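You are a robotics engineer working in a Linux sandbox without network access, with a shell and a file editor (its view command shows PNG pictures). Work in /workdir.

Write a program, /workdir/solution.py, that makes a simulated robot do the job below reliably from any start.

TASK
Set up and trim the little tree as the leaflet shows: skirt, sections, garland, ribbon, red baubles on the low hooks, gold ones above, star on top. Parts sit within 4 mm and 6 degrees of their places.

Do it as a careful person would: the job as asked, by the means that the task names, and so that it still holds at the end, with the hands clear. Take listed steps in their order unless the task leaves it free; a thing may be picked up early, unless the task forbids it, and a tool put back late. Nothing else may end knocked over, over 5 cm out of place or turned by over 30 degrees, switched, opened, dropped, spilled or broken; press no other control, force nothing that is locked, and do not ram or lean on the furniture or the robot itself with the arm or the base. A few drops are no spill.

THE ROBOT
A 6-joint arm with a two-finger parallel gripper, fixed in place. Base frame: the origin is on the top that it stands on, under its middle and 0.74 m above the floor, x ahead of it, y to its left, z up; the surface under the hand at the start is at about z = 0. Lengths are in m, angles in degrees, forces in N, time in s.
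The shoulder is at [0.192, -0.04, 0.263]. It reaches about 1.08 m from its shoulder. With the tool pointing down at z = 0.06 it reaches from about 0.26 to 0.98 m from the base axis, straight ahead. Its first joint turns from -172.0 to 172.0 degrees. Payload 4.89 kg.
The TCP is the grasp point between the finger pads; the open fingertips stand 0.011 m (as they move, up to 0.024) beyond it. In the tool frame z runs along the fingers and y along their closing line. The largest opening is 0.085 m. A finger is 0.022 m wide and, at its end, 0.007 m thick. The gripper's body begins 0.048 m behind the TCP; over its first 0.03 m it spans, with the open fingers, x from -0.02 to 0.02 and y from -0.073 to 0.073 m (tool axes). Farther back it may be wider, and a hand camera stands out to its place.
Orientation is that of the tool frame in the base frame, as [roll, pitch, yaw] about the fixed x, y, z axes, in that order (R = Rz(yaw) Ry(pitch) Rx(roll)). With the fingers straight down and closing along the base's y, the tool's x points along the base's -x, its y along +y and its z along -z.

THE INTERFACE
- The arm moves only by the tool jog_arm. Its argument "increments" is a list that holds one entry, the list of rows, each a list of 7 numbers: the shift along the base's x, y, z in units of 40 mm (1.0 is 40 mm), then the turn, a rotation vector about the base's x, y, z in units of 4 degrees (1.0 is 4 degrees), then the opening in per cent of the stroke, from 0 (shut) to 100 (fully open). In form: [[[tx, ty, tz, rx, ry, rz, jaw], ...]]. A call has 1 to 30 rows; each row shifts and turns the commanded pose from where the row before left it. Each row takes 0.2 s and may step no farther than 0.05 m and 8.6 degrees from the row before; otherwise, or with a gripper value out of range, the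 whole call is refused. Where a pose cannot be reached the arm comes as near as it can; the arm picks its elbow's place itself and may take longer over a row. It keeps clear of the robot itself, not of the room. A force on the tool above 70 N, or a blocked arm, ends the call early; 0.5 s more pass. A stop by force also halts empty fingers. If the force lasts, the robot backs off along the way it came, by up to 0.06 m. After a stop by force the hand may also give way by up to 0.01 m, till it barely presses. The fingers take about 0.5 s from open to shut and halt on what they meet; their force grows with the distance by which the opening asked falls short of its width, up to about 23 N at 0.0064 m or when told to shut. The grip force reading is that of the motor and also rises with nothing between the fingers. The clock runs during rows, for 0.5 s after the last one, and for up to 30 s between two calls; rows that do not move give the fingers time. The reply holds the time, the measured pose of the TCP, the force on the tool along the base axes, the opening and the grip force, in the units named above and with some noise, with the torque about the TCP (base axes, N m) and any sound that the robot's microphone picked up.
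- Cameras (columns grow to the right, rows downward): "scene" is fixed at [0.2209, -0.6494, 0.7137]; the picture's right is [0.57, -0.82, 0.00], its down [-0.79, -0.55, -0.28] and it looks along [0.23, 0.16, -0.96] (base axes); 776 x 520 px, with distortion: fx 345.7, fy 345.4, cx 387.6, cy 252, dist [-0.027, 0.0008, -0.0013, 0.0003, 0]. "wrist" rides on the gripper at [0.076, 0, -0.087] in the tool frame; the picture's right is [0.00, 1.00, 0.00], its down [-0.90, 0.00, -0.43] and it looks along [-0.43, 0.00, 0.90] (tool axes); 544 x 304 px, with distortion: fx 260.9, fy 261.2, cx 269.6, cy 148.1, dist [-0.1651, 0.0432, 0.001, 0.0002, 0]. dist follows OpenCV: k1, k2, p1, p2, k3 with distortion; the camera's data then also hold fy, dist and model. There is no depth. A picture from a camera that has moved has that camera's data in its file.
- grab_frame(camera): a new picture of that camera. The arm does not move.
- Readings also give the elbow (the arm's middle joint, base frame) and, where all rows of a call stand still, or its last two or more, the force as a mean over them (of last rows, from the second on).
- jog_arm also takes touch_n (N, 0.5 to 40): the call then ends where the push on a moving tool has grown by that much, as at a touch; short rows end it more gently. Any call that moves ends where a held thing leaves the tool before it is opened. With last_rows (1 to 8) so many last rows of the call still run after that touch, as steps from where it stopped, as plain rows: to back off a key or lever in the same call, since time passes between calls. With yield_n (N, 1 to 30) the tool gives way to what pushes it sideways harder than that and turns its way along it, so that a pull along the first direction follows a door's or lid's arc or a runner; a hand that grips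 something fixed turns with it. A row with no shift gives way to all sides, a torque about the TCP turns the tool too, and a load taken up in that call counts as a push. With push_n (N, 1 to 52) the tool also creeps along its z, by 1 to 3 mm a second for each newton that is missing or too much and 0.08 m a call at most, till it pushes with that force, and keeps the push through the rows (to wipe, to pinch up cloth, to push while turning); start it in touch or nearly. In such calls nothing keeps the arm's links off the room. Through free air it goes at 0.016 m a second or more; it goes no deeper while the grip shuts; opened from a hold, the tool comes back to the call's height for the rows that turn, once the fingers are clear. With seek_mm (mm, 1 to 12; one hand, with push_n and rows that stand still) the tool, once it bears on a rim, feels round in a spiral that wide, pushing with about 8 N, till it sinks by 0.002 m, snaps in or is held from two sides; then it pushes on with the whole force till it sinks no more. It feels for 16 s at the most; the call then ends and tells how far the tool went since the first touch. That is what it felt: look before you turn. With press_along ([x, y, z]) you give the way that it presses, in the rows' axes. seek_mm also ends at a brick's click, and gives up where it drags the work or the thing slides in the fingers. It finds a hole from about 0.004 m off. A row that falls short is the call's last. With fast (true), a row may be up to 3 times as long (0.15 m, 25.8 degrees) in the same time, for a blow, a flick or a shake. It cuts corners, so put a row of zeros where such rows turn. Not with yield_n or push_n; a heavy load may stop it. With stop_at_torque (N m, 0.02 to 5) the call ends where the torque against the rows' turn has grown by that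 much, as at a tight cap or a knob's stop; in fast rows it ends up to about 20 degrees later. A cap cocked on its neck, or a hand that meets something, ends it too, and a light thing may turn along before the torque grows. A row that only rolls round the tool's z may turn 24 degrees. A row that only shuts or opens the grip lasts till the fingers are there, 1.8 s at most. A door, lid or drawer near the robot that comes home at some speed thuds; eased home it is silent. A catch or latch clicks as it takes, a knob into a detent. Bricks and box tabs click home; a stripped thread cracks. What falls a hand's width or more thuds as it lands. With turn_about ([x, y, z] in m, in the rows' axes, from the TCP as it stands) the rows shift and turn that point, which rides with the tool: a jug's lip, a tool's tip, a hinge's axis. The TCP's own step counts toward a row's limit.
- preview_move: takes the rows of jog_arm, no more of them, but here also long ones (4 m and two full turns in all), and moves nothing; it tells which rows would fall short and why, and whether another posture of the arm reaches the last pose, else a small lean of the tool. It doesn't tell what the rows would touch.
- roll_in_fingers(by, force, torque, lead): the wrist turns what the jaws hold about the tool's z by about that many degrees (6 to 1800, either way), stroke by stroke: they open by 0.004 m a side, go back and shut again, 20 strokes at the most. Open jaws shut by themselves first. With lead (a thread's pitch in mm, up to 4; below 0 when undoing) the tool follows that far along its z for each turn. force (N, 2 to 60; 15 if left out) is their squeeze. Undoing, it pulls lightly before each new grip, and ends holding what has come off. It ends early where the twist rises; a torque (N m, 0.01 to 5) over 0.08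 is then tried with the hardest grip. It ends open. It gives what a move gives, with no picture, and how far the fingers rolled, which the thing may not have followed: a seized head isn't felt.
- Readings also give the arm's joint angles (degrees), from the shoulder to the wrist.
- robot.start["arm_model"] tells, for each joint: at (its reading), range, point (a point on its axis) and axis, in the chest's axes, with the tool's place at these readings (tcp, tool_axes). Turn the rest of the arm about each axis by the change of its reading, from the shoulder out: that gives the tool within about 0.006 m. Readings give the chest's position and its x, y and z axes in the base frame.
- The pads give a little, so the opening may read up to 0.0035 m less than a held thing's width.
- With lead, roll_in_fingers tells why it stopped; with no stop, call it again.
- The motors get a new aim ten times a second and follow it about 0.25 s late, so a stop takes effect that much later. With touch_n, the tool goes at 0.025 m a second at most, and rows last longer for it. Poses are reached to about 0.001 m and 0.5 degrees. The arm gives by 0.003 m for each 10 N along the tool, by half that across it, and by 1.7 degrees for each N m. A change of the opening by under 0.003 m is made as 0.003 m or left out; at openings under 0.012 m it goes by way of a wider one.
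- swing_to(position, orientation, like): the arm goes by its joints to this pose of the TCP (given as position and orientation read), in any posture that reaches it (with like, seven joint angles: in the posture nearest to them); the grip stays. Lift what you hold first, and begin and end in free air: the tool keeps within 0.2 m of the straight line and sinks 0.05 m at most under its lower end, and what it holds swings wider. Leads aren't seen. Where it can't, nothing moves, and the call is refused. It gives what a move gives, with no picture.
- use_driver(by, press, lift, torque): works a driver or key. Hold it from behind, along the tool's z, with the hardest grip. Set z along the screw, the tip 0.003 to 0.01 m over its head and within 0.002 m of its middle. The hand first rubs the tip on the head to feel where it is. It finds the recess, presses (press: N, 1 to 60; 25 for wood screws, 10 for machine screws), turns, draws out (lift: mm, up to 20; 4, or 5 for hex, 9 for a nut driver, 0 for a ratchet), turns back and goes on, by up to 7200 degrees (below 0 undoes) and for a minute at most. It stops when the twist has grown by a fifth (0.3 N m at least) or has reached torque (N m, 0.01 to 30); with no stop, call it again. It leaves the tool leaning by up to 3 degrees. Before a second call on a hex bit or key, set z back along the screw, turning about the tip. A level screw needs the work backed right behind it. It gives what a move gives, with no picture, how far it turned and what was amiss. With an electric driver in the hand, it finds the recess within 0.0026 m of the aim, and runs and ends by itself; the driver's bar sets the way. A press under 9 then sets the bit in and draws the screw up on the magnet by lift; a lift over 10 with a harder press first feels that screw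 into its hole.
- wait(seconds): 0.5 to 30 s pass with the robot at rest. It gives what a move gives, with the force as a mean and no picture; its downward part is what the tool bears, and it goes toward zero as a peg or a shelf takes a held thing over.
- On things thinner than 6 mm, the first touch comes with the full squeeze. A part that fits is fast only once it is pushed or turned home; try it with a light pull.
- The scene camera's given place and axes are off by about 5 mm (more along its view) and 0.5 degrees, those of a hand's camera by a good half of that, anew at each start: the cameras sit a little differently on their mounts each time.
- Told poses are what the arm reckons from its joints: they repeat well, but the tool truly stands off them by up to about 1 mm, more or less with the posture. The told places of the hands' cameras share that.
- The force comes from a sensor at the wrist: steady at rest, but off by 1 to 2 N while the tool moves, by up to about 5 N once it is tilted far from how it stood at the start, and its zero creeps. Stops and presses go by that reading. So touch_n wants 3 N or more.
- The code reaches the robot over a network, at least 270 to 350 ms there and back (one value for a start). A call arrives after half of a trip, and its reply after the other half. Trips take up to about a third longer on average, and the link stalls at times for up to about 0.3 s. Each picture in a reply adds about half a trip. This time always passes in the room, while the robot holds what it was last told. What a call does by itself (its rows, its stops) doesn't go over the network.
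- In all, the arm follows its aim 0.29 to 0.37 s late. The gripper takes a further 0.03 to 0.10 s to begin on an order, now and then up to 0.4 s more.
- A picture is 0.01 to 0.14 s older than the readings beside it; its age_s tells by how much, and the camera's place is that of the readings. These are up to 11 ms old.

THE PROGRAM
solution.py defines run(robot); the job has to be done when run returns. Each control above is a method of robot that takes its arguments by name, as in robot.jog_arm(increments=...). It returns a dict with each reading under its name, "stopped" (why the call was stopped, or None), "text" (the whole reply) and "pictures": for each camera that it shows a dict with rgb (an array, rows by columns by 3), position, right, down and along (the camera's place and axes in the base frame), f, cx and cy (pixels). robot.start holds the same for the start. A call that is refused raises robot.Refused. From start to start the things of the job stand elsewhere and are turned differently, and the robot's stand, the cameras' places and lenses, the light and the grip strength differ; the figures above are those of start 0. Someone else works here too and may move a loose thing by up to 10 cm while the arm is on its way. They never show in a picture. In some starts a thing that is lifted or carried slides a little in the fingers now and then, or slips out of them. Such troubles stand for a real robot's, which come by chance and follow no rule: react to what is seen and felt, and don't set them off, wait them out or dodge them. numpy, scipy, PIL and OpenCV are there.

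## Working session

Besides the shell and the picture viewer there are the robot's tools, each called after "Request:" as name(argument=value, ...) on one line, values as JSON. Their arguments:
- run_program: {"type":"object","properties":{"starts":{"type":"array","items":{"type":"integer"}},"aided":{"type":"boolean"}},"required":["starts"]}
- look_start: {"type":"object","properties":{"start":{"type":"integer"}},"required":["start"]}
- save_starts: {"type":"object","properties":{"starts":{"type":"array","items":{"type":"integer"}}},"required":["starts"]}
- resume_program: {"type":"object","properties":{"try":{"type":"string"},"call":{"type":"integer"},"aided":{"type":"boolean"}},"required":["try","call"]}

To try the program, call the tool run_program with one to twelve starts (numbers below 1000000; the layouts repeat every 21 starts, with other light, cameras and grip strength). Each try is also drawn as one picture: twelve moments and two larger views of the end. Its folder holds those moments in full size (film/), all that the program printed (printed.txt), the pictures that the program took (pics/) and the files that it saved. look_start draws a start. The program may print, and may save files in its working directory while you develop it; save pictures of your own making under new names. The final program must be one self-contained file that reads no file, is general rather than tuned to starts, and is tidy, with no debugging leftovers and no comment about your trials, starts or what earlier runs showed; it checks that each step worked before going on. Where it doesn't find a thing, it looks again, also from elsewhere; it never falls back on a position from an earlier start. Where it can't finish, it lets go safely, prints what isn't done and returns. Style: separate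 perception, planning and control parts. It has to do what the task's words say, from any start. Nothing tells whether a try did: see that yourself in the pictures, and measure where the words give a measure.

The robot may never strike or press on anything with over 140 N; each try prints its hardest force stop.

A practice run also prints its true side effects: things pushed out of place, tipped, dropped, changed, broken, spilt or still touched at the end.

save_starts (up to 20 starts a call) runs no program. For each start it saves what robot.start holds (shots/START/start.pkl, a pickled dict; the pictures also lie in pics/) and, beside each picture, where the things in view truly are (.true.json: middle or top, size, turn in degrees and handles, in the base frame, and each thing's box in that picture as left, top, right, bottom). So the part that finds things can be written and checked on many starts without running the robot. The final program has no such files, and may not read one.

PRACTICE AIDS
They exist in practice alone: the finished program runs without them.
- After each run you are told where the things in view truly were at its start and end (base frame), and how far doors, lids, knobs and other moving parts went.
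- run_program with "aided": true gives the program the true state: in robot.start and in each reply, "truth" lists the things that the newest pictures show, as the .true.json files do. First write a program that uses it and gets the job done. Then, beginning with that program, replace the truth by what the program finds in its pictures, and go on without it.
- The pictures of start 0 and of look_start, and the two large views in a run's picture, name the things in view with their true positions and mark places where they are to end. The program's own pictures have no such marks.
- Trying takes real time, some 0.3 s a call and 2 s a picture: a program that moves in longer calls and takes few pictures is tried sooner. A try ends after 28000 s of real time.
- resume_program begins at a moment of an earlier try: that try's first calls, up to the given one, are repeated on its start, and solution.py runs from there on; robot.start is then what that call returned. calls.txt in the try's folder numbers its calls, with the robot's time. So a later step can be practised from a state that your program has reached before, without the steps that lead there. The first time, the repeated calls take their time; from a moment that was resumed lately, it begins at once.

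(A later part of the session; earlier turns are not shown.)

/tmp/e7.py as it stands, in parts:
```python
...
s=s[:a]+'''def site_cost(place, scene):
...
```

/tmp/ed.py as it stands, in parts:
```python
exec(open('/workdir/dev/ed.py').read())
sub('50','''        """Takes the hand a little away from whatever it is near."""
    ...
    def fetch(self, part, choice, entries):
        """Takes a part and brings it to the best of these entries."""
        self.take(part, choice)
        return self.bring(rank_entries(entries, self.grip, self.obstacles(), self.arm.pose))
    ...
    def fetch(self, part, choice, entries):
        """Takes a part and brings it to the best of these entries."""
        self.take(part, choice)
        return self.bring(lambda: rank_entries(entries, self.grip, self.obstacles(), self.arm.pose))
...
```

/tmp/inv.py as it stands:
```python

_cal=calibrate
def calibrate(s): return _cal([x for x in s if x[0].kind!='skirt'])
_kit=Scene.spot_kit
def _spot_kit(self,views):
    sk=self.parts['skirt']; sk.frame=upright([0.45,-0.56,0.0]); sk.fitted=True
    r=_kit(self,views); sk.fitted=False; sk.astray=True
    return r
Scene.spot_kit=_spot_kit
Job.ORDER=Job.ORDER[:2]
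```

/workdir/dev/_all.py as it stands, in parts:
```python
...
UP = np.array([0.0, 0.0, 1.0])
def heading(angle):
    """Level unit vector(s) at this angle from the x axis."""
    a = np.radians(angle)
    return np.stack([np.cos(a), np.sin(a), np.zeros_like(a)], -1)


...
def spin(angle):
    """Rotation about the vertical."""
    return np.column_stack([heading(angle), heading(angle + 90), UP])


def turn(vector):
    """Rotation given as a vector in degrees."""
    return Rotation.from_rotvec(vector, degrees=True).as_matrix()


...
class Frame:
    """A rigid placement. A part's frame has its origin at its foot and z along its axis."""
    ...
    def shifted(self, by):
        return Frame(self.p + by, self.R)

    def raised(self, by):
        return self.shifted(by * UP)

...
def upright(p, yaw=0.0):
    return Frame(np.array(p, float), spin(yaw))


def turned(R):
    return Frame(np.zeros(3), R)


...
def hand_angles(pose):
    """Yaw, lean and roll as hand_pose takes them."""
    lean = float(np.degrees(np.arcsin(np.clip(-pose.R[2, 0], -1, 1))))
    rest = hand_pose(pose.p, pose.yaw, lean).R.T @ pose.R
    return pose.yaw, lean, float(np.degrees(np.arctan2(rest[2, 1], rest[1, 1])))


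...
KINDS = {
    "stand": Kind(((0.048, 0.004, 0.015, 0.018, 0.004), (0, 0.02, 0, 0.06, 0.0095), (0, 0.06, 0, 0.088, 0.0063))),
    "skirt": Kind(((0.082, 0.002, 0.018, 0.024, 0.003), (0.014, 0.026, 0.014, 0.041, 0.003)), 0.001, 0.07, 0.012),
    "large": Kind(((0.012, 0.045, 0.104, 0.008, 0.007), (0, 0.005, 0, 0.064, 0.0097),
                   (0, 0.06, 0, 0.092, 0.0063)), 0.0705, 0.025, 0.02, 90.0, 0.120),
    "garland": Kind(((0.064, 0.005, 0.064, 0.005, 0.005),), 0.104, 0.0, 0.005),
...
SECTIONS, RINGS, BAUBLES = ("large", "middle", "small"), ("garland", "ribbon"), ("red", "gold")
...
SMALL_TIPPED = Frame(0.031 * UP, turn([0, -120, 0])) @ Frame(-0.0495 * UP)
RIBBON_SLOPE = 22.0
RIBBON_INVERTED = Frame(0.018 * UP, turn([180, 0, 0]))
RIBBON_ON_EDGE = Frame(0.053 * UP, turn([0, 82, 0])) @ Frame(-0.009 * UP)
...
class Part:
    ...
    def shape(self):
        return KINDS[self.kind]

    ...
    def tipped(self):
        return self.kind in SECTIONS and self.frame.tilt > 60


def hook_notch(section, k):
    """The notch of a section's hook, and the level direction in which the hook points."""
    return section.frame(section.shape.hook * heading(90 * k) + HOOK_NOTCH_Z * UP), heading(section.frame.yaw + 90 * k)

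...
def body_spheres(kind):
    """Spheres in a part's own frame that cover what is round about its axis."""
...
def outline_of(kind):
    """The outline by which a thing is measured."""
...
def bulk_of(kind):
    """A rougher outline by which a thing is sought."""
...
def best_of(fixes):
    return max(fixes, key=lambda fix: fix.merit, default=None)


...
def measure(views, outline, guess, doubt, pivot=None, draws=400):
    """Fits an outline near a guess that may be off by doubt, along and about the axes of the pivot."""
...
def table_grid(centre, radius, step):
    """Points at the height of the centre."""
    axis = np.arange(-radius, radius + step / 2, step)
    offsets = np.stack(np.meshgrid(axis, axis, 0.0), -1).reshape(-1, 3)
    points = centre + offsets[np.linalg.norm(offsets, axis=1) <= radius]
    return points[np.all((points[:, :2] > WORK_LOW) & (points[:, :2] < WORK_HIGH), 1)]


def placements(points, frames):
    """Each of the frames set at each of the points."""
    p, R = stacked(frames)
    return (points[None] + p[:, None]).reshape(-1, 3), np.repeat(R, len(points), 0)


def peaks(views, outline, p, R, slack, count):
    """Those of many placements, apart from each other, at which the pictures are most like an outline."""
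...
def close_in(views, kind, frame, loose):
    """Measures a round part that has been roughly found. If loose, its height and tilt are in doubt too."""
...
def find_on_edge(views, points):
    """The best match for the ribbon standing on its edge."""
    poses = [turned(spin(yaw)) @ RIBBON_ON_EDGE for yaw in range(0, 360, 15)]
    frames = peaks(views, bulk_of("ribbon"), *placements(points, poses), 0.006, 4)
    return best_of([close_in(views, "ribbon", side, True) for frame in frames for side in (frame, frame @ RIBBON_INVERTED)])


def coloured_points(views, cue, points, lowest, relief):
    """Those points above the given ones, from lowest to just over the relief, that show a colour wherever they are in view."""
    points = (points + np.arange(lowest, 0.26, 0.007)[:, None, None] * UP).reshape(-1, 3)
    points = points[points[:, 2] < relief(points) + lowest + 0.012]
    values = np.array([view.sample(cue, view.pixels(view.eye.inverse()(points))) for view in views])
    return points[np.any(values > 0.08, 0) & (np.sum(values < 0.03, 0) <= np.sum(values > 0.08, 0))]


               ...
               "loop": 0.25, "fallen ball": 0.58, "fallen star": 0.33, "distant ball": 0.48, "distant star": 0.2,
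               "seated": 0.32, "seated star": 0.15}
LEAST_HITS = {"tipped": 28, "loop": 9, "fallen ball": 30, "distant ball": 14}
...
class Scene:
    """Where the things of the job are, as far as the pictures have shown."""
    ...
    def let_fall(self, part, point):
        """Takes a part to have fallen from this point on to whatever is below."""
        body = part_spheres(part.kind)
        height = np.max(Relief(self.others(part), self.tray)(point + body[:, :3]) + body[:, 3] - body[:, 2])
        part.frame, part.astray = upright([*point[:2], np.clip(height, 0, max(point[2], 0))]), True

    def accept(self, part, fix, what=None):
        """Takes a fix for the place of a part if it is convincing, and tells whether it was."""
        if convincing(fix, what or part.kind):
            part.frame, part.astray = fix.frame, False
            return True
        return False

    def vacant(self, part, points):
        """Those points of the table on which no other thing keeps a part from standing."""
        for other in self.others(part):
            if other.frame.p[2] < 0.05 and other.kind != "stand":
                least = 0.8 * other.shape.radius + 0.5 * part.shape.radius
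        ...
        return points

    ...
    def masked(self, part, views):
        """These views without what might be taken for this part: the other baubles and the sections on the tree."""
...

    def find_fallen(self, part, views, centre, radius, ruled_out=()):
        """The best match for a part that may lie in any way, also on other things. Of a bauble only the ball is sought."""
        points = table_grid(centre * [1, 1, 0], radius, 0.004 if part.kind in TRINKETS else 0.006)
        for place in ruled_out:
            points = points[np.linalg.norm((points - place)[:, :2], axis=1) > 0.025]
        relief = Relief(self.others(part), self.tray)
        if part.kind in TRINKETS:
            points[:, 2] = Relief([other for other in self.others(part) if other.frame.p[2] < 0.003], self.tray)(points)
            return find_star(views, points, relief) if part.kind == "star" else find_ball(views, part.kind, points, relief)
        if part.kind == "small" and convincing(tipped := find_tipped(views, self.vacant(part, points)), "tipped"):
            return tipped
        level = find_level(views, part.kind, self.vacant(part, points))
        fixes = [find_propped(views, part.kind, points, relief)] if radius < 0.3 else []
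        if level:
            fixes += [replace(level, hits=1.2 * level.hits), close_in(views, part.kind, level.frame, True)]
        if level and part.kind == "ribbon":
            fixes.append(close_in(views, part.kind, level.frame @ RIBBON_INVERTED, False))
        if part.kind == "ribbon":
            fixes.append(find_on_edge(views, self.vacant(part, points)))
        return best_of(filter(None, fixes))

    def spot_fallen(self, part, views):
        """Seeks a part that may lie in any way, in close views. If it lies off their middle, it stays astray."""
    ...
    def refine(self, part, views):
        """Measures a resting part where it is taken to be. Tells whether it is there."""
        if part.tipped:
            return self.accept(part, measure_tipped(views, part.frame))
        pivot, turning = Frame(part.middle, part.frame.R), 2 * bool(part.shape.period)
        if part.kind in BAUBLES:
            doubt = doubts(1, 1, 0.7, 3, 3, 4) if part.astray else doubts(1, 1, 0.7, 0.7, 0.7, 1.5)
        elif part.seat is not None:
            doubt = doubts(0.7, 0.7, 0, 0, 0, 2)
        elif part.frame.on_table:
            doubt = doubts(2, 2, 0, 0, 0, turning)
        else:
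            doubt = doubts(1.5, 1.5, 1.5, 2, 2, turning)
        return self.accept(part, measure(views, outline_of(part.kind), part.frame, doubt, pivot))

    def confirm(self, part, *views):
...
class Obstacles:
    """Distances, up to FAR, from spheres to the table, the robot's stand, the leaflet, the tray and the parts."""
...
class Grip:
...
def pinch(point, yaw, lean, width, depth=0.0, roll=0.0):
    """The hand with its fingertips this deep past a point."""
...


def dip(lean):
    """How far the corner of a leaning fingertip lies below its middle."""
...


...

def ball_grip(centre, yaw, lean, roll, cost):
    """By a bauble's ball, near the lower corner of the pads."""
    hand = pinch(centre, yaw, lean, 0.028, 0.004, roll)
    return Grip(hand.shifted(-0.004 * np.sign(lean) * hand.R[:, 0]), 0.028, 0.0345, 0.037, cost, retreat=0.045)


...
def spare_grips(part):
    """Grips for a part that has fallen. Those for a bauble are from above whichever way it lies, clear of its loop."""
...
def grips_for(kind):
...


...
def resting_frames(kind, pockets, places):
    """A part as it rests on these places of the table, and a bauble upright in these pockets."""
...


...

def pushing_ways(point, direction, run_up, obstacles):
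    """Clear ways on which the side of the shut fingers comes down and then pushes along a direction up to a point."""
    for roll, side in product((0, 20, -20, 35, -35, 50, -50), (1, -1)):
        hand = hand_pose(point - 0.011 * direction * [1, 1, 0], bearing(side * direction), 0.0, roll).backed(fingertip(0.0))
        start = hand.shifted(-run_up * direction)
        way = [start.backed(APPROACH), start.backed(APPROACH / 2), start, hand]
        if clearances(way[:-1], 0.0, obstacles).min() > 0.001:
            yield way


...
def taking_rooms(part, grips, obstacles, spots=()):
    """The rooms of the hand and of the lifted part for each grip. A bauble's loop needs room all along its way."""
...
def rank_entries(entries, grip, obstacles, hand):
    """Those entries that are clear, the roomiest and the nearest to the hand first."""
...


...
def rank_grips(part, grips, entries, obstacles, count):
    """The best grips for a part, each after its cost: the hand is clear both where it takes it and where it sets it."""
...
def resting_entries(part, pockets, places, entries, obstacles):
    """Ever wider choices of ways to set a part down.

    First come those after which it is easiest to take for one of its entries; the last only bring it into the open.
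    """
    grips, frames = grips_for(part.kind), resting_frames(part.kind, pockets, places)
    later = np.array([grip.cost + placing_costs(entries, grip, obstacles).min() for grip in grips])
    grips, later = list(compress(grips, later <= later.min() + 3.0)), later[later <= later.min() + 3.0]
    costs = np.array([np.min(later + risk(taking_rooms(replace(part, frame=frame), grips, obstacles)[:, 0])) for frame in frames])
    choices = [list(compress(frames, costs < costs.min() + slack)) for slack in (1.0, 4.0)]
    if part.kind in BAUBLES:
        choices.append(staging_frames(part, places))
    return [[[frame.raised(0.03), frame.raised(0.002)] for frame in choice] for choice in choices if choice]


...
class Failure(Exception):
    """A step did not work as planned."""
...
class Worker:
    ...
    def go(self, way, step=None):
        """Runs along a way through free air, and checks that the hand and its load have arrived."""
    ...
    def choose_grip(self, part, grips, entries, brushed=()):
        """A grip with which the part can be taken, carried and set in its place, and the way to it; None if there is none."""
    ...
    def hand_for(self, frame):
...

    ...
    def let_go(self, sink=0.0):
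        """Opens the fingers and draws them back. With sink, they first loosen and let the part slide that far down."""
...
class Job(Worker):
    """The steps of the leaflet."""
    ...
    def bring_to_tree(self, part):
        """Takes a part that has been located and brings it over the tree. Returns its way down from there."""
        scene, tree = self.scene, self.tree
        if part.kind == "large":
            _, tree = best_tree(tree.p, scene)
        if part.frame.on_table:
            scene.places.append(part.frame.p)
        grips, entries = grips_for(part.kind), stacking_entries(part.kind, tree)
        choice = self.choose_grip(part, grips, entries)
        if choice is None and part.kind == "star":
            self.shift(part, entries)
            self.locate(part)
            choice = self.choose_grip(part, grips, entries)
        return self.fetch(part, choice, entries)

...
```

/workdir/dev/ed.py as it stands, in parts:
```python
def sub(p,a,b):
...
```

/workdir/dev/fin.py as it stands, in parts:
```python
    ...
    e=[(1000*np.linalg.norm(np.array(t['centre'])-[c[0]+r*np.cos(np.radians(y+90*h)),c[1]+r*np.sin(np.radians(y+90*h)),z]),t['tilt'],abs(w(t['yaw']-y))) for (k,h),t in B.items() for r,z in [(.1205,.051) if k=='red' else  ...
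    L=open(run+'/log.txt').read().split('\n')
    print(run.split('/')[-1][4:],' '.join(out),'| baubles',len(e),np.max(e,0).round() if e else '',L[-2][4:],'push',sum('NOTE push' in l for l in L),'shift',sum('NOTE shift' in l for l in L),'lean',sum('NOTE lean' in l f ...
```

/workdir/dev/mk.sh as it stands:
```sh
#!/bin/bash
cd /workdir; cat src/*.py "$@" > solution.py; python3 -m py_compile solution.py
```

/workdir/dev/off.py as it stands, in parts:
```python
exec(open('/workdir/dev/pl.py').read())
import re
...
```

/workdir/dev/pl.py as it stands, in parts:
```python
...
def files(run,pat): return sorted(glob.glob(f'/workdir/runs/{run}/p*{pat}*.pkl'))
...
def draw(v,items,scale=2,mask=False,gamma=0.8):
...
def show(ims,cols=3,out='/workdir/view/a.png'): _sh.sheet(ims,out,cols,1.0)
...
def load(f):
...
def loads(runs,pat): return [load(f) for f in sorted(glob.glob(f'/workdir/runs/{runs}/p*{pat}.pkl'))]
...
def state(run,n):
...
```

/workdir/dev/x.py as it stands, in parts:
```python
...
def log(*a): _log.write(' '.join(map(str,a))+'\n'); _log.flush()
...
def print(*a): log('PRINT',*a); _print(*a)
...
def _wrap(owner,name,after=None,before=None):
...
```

```bash
cd /workdir && cat dev/ed.py && cat > /tmp/e1.py <<'E'
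exec(open('/workdir/dev/ed.py').read())
sub('10','''RIBBON_SLOPE = 22.0
''','''SKIRT_INVERTED = Frame(0.044 * UP, turn([180, 0, 0]))
SKIRT_CAPSIZED = Frame(0.0165 * heading(0.0), turn([0, 33, 0])) @ SKIRT_INVERTED.shifted(-0.0165 * heading(0.0))
RIBBON_SLOPE = 22.0
''')
sub('10','''        return self.kind in SECTIONS and self.frame.tilt > 60
''','''        return self.kind in SECTIONS and self.frame.tilt > 60

    @property
    def inverted(self):
        return self.kind in ("skirt", "ribbon") and self.frame.tilt > 125
''')
sub('24','''def coloured_points(''','''def find_inverted(views, points):
    """The best match for the skirt lying upside down, on its collar alone or on its rim too; None if none is plausible."""
    poses = [SKIRT_INVERTED] + [turned(spin(yaw)) @ SKIRT_CAPSIZED for yaw in range(0, 360, 15)]
    frames = peaks(views, bulk_of("skirt"), *placements(points, poses), 0.006, 4)
    fixes = [close_in(views, "skirt", frame, True) for frame in frames]
    return best_of(fix for fix in fixes if fix.frame(body_spheres("skirt")[:, :3])[:, 2].min() > -0.003)


def coloured_points(''')
sub('28','''            fixes.append(find_on_edge(views, self.vacant(part, points)))
''','''            fixes.append(find_on_edge(views, self.vacant(part, points)))
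        if part.kind == "skirt" and (inverted := find_inverted(views, self.vacant(part, points))):
            fixes.append(replace(inverted, hits=1.2 * inverted.hits))
''')
sub('35','''def ball_grip(''','''def rim_grips(kind):
    """For a part that lies upside down: by the wall, from its wide end."""
    radius, height, slope, leans = {"skirt": (0.071, 0.007, 66, (0, 15, -15)),
                                    "ribbon": (0.0508, 0.0, RIBBON_SLOPE, (45, -45, 55, -55))}[kind]
    for lean, yaw, side in product(leans, np.arange(0.0, 360, 15), (1, -1)):
        hand = pinch(radius * heading(yaw) + height * UP, yaw + 90 * side, lean, 0.004, roll=side * (180 - slope))
        yield Grip(hand, 0.004, 0.02, 0.02, 0.006 * abs(lean))


def ball_grip(''')
sub('35','''    if part.tipped:
        return [Grip(pinch(0.078''','''    if part.inverted:
        return list(rim_grips(part.kind))
    if part.tipped:
        return [Grip(pinch(0.078''')
sub('35','''def pushing_ways(''','''def righting_frames(kind, places, tilt):
    """A round part that stands tilted on its rim at these places, and so drops upright when it is let go."""
    rim = KINDS[kind].radius * heading(0.0)
    return [upright(place, way) @ Frame(rim, turn([0, tilt, 0])) @ upright(-rim, yaw)
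            for place, way, yaw in product(places, range(0, 360, 45), range(0, 360, 30))]


def pushing_ways(''')
sub('35','''    grips, frames = grips_for(part.kind), resting_frames(part.kind, pockets, places)
''','''    if part.inverted:
        return [[[frame.raised(0.03), frame] for frame in righting_frames(part.kind, places, tilt)] for tilt in (33, 45, 60)]
    grips, frames = grips_for(part.kind), resting_frames(part.kind, pockets, places)
''')
sub('55','''        if choice is None and part.kind == "star":''','''        if choice is None and (part.kind == "star" or part.inverted):''')
E
python3 /tmp/e1.py && cat > /tmp/t1.py <<'E'
exec(open('/workdir/dev/pl.py').read())
def rep(V,centre,radius):
    sc=Scene()
    for n,p in V[0].parts.items(): sc.parts[n].frame=p.frame; sc.parts[n].fitted=p.fitted
    sc.tray=V[0].tray; part=sc.parts['skirt']
    t=time.time(); f=sc.find_fallen(part,sc.masked(part,V),centre,radius)
    pts=sc.vacant(part,table_grid(centre*[1,1,0],radius,0.006)); i=find_inverted(sc.masked(part,V),pts)
    T=[t for v in V for t in v.truth if 'skirt' in t['name']]
    print(V[0].run,V[0].name,len(V),'best %.2f/%.2f tilt %.0f'%(f.share,f.merit,f.frame.tilt),f.frame(0.022*UP),'inv',i and '%.2f tilt %.0f'%(i.merit,i.frame.tilt),'true',T and (T[0]['centre'],T[0]['tilt']),'%.0fs'%(time.time()-t),flush=True)
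for pat in ('01[0-2]*','01[56]*','01[789]*','02[234]*'):
    V=loads('071_start3030',pat); rep(V,np.array([0.45,-0.56,0]),0.13)
import re
for d in sorted(glob.glob('/workdir/runs/0[3-7]*')):
    if 'start3030' in d: continue
    fs=files(d.split('/')[-1],'skirt_locate_sight')
    try: log=open(d+'/log.txt').read()
    except Exception: continue
    if 'skirt slipped' in log and len(fs)>=4:
        V=[load(f) for f in fs[1:4]]; rep(V,V[0].parts['skirt'].frame.p,0.13)
E
python3 /tmp/t1.py
```

```text
def sub(p,a,b):
    p='/workdir/src/'+[f for f in __import__('os').listdir('/workdir/src') if f.startswith(p)][0]
    s=open(p).read(); assert s.count(a)==1,(p,a,s.count(a)); open(p,'w').write(s.replace(a,b))
071_start3030 p010_skirt_locate_sight 3 best 0.62/0.59 tilt 180 [ 0.5081 -0.5615  0.0256] inv 0.49 tilt 180 true ([0.508, -0.562, 0.022], 180) 8s
071_start3030 p015_skirt_seek_searches 2 best 0.73/0.67 tilt 179 [ 0.5082 -0.5617  0.025 ] inv 0.56 tilt 179 true ([0.508, -0.562, 0.022], 180) 5s
071_start3030 p017_skirt_seek_sight 3 best 0.70/0.67 tilt 180 [ 0.5081 -0.5616  0.0255] inv 0.55 tilt 180 true ([0.508, -0.562, 0.022], 180) 8s
071_start3030 p022_skirt_searches_overview 3 best 0.66/0.61 tilt 180 [ 0.5062 -0.5616  0.0251] inv 0.51 tilt 180 true ([0.508, -0.562, 0.022], 180) 7s
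039_start67 p015_skirt_locate_sight 3 best 0.89/0.83 tilt 0 [ 0.4001 -0.6174  0.022 ] inv 0.17 tilt 149 true ([0.4, -0.619, 0.022], 0) 8s
044_start104 p015_skirt_locate_sight 3 best 0.91/0.86 tilt 0 [ 0.4074 -0.622   0.022 ] inv 0.19 tilt 145 true ([0.407, -0.623, 0.022], 0) 8s
044_start105 p015_skirt_locate_sight 3 best 0.95/0.90 tilt 0 [ 0.3864 -0.6587  0.022 ] inv 0.20 tilt 146 true ([0.386, -0.659, 0.022], 0) 7s
045_start106 p015_skirt_locate_sight 3 best 0.94/0.89 tilt 0 [ 0.3997 -0.675   0.022 ] inv 0.20 tilt 143 true ([0.4, -0.676, 0.022], 0) 6s
045_start107 p015_skirt_locate_sight 3 best 0.97/0.92 tilt 0 [ 0.4151 -0.6097  0.022 ] inv 0.22 tilt 149 true ([0.414, -0.608, 0.022], 0) 7s
045_start108 p015_skirt_locate_sight 3 best 0.96/0.91 tilt 0 [ 0.3867 -0.6633  0.022 ] inv 0.22 tilt 144 true ([0.387, -0.662, 0.022], 0) 7s
045_start109 p015_skirt_locate_sight 3 best 0.94/0.89 tilt 0 [ 0.4121 -0.6405  0.022 ] inv 0.18 tilt 150 true ([0.413, -0.64, 0.022], 0) 7s
045_start110 p015_skirt_locate_sight 3 best 0.92/0.87 tilt 0 [ 0.4355 -0.6382  0.022 ] inv 0.18 tilt 148 true ([0.437, -0.64, 0.022], 0) 7s
045_start111 p015_skirt_locate_sight 3 best 0.73/0.68 tilt 4 [ 0.3932 -0.6129  0.0281] inv 0.17 tilt 150 true ([0.394, -0.613, 0.029], 5) 7s
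046_start112 p015_skirt_locate_sight 3 best 0.94/0.88 tilt 0 [ 0.4598 -0.6518  0.022 ] inv 0.22 tilt 152 true ([0.461, -0.651, 0.022], 0) 7s
046_start113 p015_skirt_locate_sight 3 best 0.99/0.93 tilt 0 [ 0.393  -0.6632  0.022 ] inv 0.20 tilt 150 true ([0.393, -0.662, 0.022], 0) 7s
051_start139 p015_skirt_locate_sight 3 best 0.94/0.89 tilt 0 [ 0.3881 -0.6599  0.022 ] inv 0.17 tilt 152 true ([0.391, -0.66, 0.022], 0) 7s
```

```bash
cd /workdir && sed -n 30,52p runs/070_start3030/calls.txt | cut -c1-140; python3 - <<'E'
import json
T=json.load(open('/workdir/shots/6/pics/000_scene.true.json'))['things']
for t in T:
    if 'bauble' not in t['name']: print(t['name'],t['centre'])
print(3030%21)
E
```

```text
30 95.5 s jog_arm
31 95.8 s grab_frame
32 97.8 s preview_move
33 98.2 s preview_move
34 104.4 s jog_arm
35 104.7 s grab_frame
36 107.3 s jog_arm
37 111.0 s jog_arm
38 112.6 s jog_arm
39 117.0 s jog_arm
40 117.2 s grab_frame
41 118.0 s preview_move
42 120.3 s jog_arm
43 121.6 s wait
44 122.1 s preview_move
45 124.8 s jog_arm
46 125.2 s preview_move
47 129.0 s jog_arm
48 129.3 s grab_frame
49 129.9 s preview_move
50 136.4 s jog_arm
51 136.7 s grab_frame
52 152.5 s preview_move
little tree stand [0.376, -0.493, 0.047]
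large tree section [0.278, -0.919, 0.047]
small tree section [0.461, -0.059, 0.05]
wired bead garland [0.207, -0.656, 0.005]
middle tree section [0.412, -0.275, 0.044]
wired ribbon hoop [0.239, -0.039, 0.009]
star topper [0.195, -0.249, 0.049]
little tree skirt [0.417, -0.667, 0.022]
6
```

```bash
cd /workdir && cat >> /tmp/inv.py <<'E'
_wrap(Job,'__init__',lambda r,s,robot:s.scene.places.append(np.array([0.417,-0.667,0.0])))
def _cap(r,s):
    if s.reading['t']>900: raise RuntimeError('test time cap')
_wrap(Arm,'picture',_cap)
E
dev/mk.sh dev/x.py /tmp/inv.py; cat > /tmp/t2.py <<'E'
exec(open('/workdir/dev/pl.py').read())
P,tray,hand,held,d=state('071_start3030',10)
sk=P['skirt']; obs=Obstacles([p for p in P.values() if p is not sk],tray)
for fr in (SKIRT_INVERTED.raised(0.0034),SKIRT_CAPSIZED.raised(0.003)):
    sk.frame=upright([0.508,-0.5616,0])@fr
    G=spare_grips(sk); t=time.time()
    r=taking_rooms(sk,G,obs)[:,0]; print(np.round(1000*np.sort(r)[::-1][:20]))
    for rests in resting_entries(sk,[],[np.array([0.417,-0.667,0.0])],None,obs):
        R=rank_grips(sk,G,rests,obs,3); print(len(rests),[(round(c,1),np.round(hand_angles(sk.frame@g.hand)),np.round(hand_angles(rank_entries(rests,g,obs,sk.frame@g.hand)[0][1]@g.hand))) for c,g in R],'%.0fs'%(time.time()-t))
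print(righting_frames('skirt',[np.zeros(3)],33)[0](body_spheres('skirt')[:,:3])[:,2].min())
E
python3 /tmp/t2.py
```

```text
[13. 13. 13. 13. 13. 13. 13. 11. 11. 11. 11. 11. 11. 11. 11. 11. 11. 11. 11. 11.]
96 [(np.float64(1.0), array([-74.,  -6.,  67.]), array([125.,  14., -81.])), (np.float64(1.0), array([-44.,  -6.,  67.]), array([125.,  14., -81.])), (np.float64(1.0), array([136.,   6., -67.]), array([-55., -14.,  81.]))] 0s
96 [(np.float64(0.7), array([-45.,  -0.,  66.]), array([101., -11., -70.])), (np.float64(0.7), array([135.,   0., -66.]), array([-56., -11.,  70.])), (np.float64(0.7), array([-75.,  -0.,  66.]), array([101., -11., -70.]))] 1s
96 [(np.float64(0.7), array([-45.,  -0.,  66.]), array([-37., -13., -55.])), (np.float64(0.7), array([135.,   0., -66.]), array([98., 13., 55.])), (np.float64(0.7), array([-75.,  -0.,  66.]), array([-37., -13., -55.]))] 1s
[40. 40. 40. 40. 40. 40. 40. 40. 40. 40. 40. 40. 40. 40. 40. 40. 40. 39. 39. 39.]
96 [(np.float64(0.4), array([107.,  -4., -35.]), array([-55., -14.,  81.])), (np.float64(0.4), array([134., -18., -43.]), array([-55., -14.,  81.])), (np.float64(0.4), array([-46.,  18.,  43.]), array([125.,  14., -81.]))] 0s
96 [(np.float64(0.3), array([116., -16., -37.]), array([-67., -21.,  73.])), (np.float64(0.3), array([-90.,   0.,  33.]), array([113.,  21., -73.])), (np.float64(0.3), array([ 90.,  -0., -33.]), array([-67., -21.,  73.]))] 1s
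96 [(np.float64(0.3), array([116., -16., -37.]), array([180.,  -0.,  54.])), (np.float64(0.3), array([-90.,   0.,  33.]), array([135.,  -0., -54.])), (np.float64(0.3), array([ 90.,  -0., -33.]), array([180.,  -0.,  54.]))] 1s
0.0033112582409359284
```

Request:
resume_program(try="070_start3030", call=50, aided=true)

```text
start 3030: the program ran to its end; ended at 415 s after 114 calls; force stops 0; side effects: none; picture: runs/072_start3030/film.png
truly, at the start (base frame, m): little tree stand middle [0.376, -0.493, 0.047], turned 108.0 degrees; large tree section middle [0.278, -0.919, 0.047], turned 76.0 degrees; small tree section middle [0.461, -0.059, 0.05], turned 81.0 degrees; wired bead garland middle [0.207, -0.656, 0.005], turned 91.0 degrees; middle tree section middle [0.412, -0.275, 0.044], turned 95.0 degrees; wired ribbon hoop middle [0.239, -0.039, 0.009], turned 93.0 degrees; star topper middle [0.195, -0.249, 0.049], turned 83.0 degrees; little tree skirt middle [0.417, -0.667, 0.022], turned 86.0 degrees; bauble holder middle [0.182, -0.344, 0.014], turned 83.0 degrees
truly, at the end (base frame, m): little tree stand middle [0.376, -0.493, 0.047], turned 108.0 degrees; mini red bauble middle [0.193, -0.439, 0.034], turned 83.0 degrees; mini red bauble middle [0.199, -0.393, 0.034], turned 83.0 degrees; large tree section middle [0.278, -0.919, 0.047], turned 76.0 degrees; mini red bauble middle [0.205, -0.347, 0.034], turned 83.0 degrees; mini red bauble middle [0.211, -0.302, 0.034], turned 83.0 degrees; small tree section middle [0.461, -0.059, 0.05], turned 81.0 degrees; mini gold bauble middle [0.148, -0.433, 0.034], turned 83.0 degrees; mini gold bauble middle [0.154, -0.387, 0.034], turned 83.0 degrees; wired bead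 garland middle [0.207, -0.656, 0.005], turned 91.0 degrees; mini gold bauble middle [0.16, -0.341, 0.034], turned 83.0 degrees; mini gold bauble middle [0.165, -0.296, 0.034], turned 83.0 degrees; middle tree section middle [0.412, -0.275, 0.044], turned 95.0 degrees; wired ribbon hoop middle [0.239, -0.039, 0.009], turned 93.0 degrees; star topper middle [0.195, -0.249, 0.049], turned 83.0 degrees; little tree skirt middle [0.377, -0.493, 0.023], turned 178.0 degrees
Not in place: large section, middle section, small section, garland, ribbon, red bauble 1, red bauble 2, red bauble 3, red bauble 4, gold bauble 1, gold bauble 2, gold bauble 3, gold bauble 4, star.
```

```bash
cd /workdir && sed -n '/== skirt/,$p' runs/072_start3030/log.txt | cut -c1-200; cat > /tmp/v1.py <<'E'
exec(open('/workdir/dev/pl.py').read())
V=[v for v in loads('072_start3030','*') if any(k in v.name for k in ('close_on','gauge'))]
show([draw(v,[],1) for v in V],3)
E
python3 /tmp/v1.py
```

```text
== skirt t 196.7 cpu 25
  # p010_skirt_locate_sight t 221.6 hand [ 0.408 -0.634  0.183] [-120.   20.   -0.]
  # p011_skirt_locate_sight t 225.8 hand [ 0.364 -0.561  0.183] [180.  20.   0.]
  # p012_skirt_locate_sight t 235.2 hand [ 0.511 -0.62   0.183] [-45.  20.   0.]
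     fix skirt OK 0.62/314 [ 0.5083 -0.5616  0.0473] yaw -0.0 tilt 179.6 err 0 0 3 y0 tilt 180/180 
  # p013_skirt_locate_sight t 242.8 hand [ 0.568 -0.622  0.206] [-45.  20.   0.]
  # p014_skirt_locate_sight t 254.3 hand [ 0.487 -0.644  0.206] [-105.   20.   -0.]
  # p015_skirt_locate_sight t 264.3 hand [ 0.59  -0.54   0.206] [15. 20. -0.]
     fix skirt OK 0.69/345 [ 0.508  -0.5615  0.0474] yaw -75.7 tilt 179.9 err 0 0 3 y0 tilt 180/180 
   grip skirt None
NOTE shift skirt
   grip skirt None
   grip skirt [166.   6. 113.] world [118.  -6. -67.]
  # p016_skirt_take_close_on t 277.8 hand [ 0.384 -0.611  0.068] [118.  -6. -67.]
     fix skirt OK 0.44/74 [ 0.5085 -0.5619  0.0473] yaw -75.7 tilt 179.5 err 0 0 3 y0 tilt 180/180 
     jog {'touch_n': 5} t 280.6 [0.4056, -0.6004, 0.0588] left [-0.8  0.2 -0.4] F [1.9, -6.9, 3.8] gap 0.0201 None
     jog {'touch_n': 5} t 284.4 [0.4208, -0.5906, 0.0506] left [-0.2 -0.2 -0.1] F [2.2, -6.5, 4.1] gap 0.0201 None
     shut to 0.0042
  # p017_skirt_take_gauge t 290.1 hand [ 0.42  -0.59   0.128] [118.  -6. -66.]
     fix skirt !!NO 0.22/51 [ 0.509  -0.5631  0.1241] yaw -76.8 tilt 178.7 err 1 -1 4 y0 tilt 179/176 change [ 2.2 -0.2  1.2] [-0.7 -0.3  1.5]
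  # p018_skirt_bring_gauge t 300.4 hand [ 0.376 -0.66   0.154] [-104.   -5.   70.]
     fix skirt !!NO 0.24/50 [ 0.4433 -0.664   0.0904] yaw 89.7 tilt 44.7 err -3 1 -4 y-0 tilt 45/42 change [ 2.4 -0.1  0.7] [-0.4 -2.   1.5]
     jog {'touch_n': 4} t 309.3 [0.3741, -0.6604, 0.1154] left [ 0.7 -0.3  0.2] F [-0.7, -3.8, 4.0] gap 0.0034 None
  # p019_skirt_locate_sight t 317.8 hand [ 0.408 -0.74   0.231] [-119.   20.   -0.]
  # p020_skirt_locate_sight t 321.8 hand [ 0.364 -0.669  0.231] [-179.   20.   -0.]
  # p021_skirt_locate_sight t 329.2 hand [ 0.535 -0.665  0.232] [ 1. 20.  0.]
     fix skirt OK 0.92/353 [ 0.4089 -0.663  -0.    ] yaw 0.0 tilt 0.0 err -0 -0 -0 y0 tilt 0/0 
  # p022_skirt_locate_sight t 336.3 hand [ 0.495 -0.663  0.182] [ 0. 20. -0.]
  # p023_skirt_locate_sight t 340.7 hand [ 0.451 -0.589  0.184] [61. 20. -0.]
  # p024_skirt_locate_sight t 348.3 hand [ 0.387 -0.746  0.183] [-104.   20.    0.]
     fix skirt OK 0.90/358 [ 0.4098 -0.6624 -0.    ] yaw -0.0 tilt 0.0 err 1 1 -0 y-0 tilt 0/0 
   grip skirt [45. 15. -0.] world [45. 15. -0.]
  # p025_skirt_take_close_on t 364.3 hand [ 0.422 -0.65   0.099] [45. 15. -0.]
     fix skirt OK 0.68/114 [ 0.4093 -0.6625 -0.    ] yaw -0.0 tilt 0.0 err 0 0 -0 y-0 tilt 0/0 
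     jog {'touch_n': 5} t 367.2 [0.4171, -0.6543, 0.0741] left [ 0.1 -0.3 -0.6] F [-0.1, 1.0, 0.1] gap 0.0566 None
     jog {'touch_n': 5} t 370.9 [0.4133, -0.6587, 0.0538] left [0.2 0.4 0.4] F [-0.5, 0.3, -0.1] gap 0.0566 None
     shut to 0.0331
  # p026_skirt_take_gauge t 376.9 hand [ 0.413 -0.659  0.132] [45. 15.  0.]
     fix skirt OK 0.57/93 [ 0.4086 -0.6622  0.0789] yaw -0.4 tilt 0.9 err -1 1 -0 y-0 tilt 1/0 change [-0.2  0.5  0.6] [ 0.6 -0.7 -0.1]
  # p027_skirt_bring_gauge t 380.6 hand [ 0.381 -0.488  0.16 ] [46. 16.  0.]
     fix skirt OK 0.57/93 [ 0.3757 -0.4925  0.106 ] yaw 0.5 tilt 0.3 err -0 0 0 y-0 tilt 0/0 change [-0.2 -0.1 -0. ] [-0.2 -0.1 -0. ]
     jog {'touch_n': 12} t 399.6 [0.3813, -0.4888, 0.0549] left [ -0.1   0.1 -12.4] F [-0.3, 0.8, 1.0] gap 0.0331 stopped in row 30: the force on the tool changed by as much as was ask
  # p028_skirt_stack_check_place t 407.1 hand [ 0.345 -0.524  0.187] [ 45. -20.   0.]
     fix skirt OK 0.70/118 [ 0.377  -0.4926  0.0002] yaw 0.9 tilt 0.0 err 0 0 -1 y0 tilt 0/0 
== final t 407.1 cpu 62
     jog {'touch_n': 10} t 410.7 [0.3444, -0.5244, 0.2265] left [ 0.3 -0.1  0.3] F [1.0, -2.3, 1.2] gap 0.0513 None
  # p029_final_run_stand_back t 414.5 hand [ 0.376 -0.308  0.492] [90. 20.  0.]
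PRINT Not in place: large section, middle section, small section, garland, ribbon, red bauble 1, red bauble 2, red bauble 3, red bauble 4, gold bauble 1, gold bauble 2, gold bauble 3, gold bauble 4, s
FINAL bauble tilts []
END t 414.5 cpu 62
```

View /workdir/view/a.png

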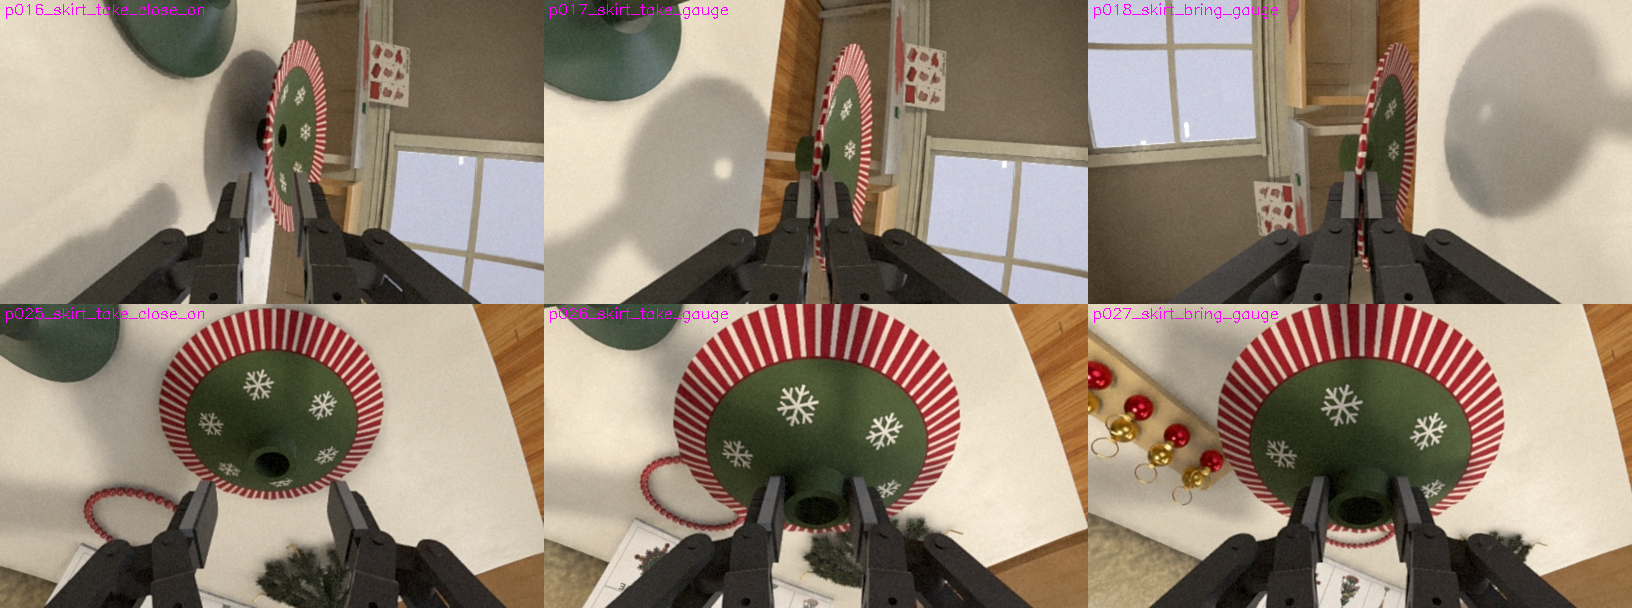

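```bash
cd /workdir && cat > /tmp/e2.py <<'E'
exec(open('/workdir/dev/ed.py').read())
sub('28','''"seated": 0.32, "seated star": 0.15}''','''"seated": 0.32, "seated star": 0.15, "inverted": 0.15}''')
sub('28','''        return self.accept(part, measure(views, outline_of(part.kind), part.frame, doubt, pivot))
''','''        fix = measure(views, outline_of(part.kind), part.frame, doubt, pivot)
        return self.accept(part, fix, "inverted" if part.inverted else part.kind)
''')
E
python3 /tmp/e2.py; cat > /tmp/flip.py <<'E'

_flipped=set(); _btt=Job.bring_to_tree
def _flip(self,part):
    if part.kind in ('skirt','ribbon') and part.kind not in _flipped and part.frame.on_table:
        _flipped.add(part.kind); place=part.frame.p.copy(); self.scene.places.append(place)
        if part.kind=='skirt':
            grips=[Grip(pinch((0.03+dip(l))*UP,y,l,0.033),0.033,0.055,0.055,0.0) for l in (50,-50,58,-58,64,-64) for y in np.arange(0,360,30.)]
        else:
            grips=[g for g in grips_for('ribbon') if g.cost>0.25]
        for tilt in (145,135,125,118):
            h=part.shape.radius*np.sin(np.radians(tilt))+0.025+0.01*(part.kind=='skirt')
            rests=[[f.raised(0.03),f] for f in (upright(place+h*UP,w)@turned(turn([0,tilt,0])@spin(s)) for w in range(0,360,45) for s in range(0,360,30))]
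            choice=self.choose_grip(part,grips,rests)
            if choice:
                log('NOTE TEST FLIP',part.kind,tilt)
                rest=self.fetch(part,choice,rests); self.go([self.hand_for(rest[-1])],0.005); self.let_go()
                self.scene.let_fall(part,place)
                raise Failure(f'the {part.name} was flipped by the test')
    return _btt(self,part)
Job.bring_to_tree=_flip
def _cap(r,s):
    if s.reading['t']>1500: raise RuntimeError('test time cap')
_wrap(Arm,'picture',_cap)
Job.ORDER=Job.ORDER[:6]
E
dev/mk.sh dev/x.py /tmp/flip.py
```

```text
(no output)
```

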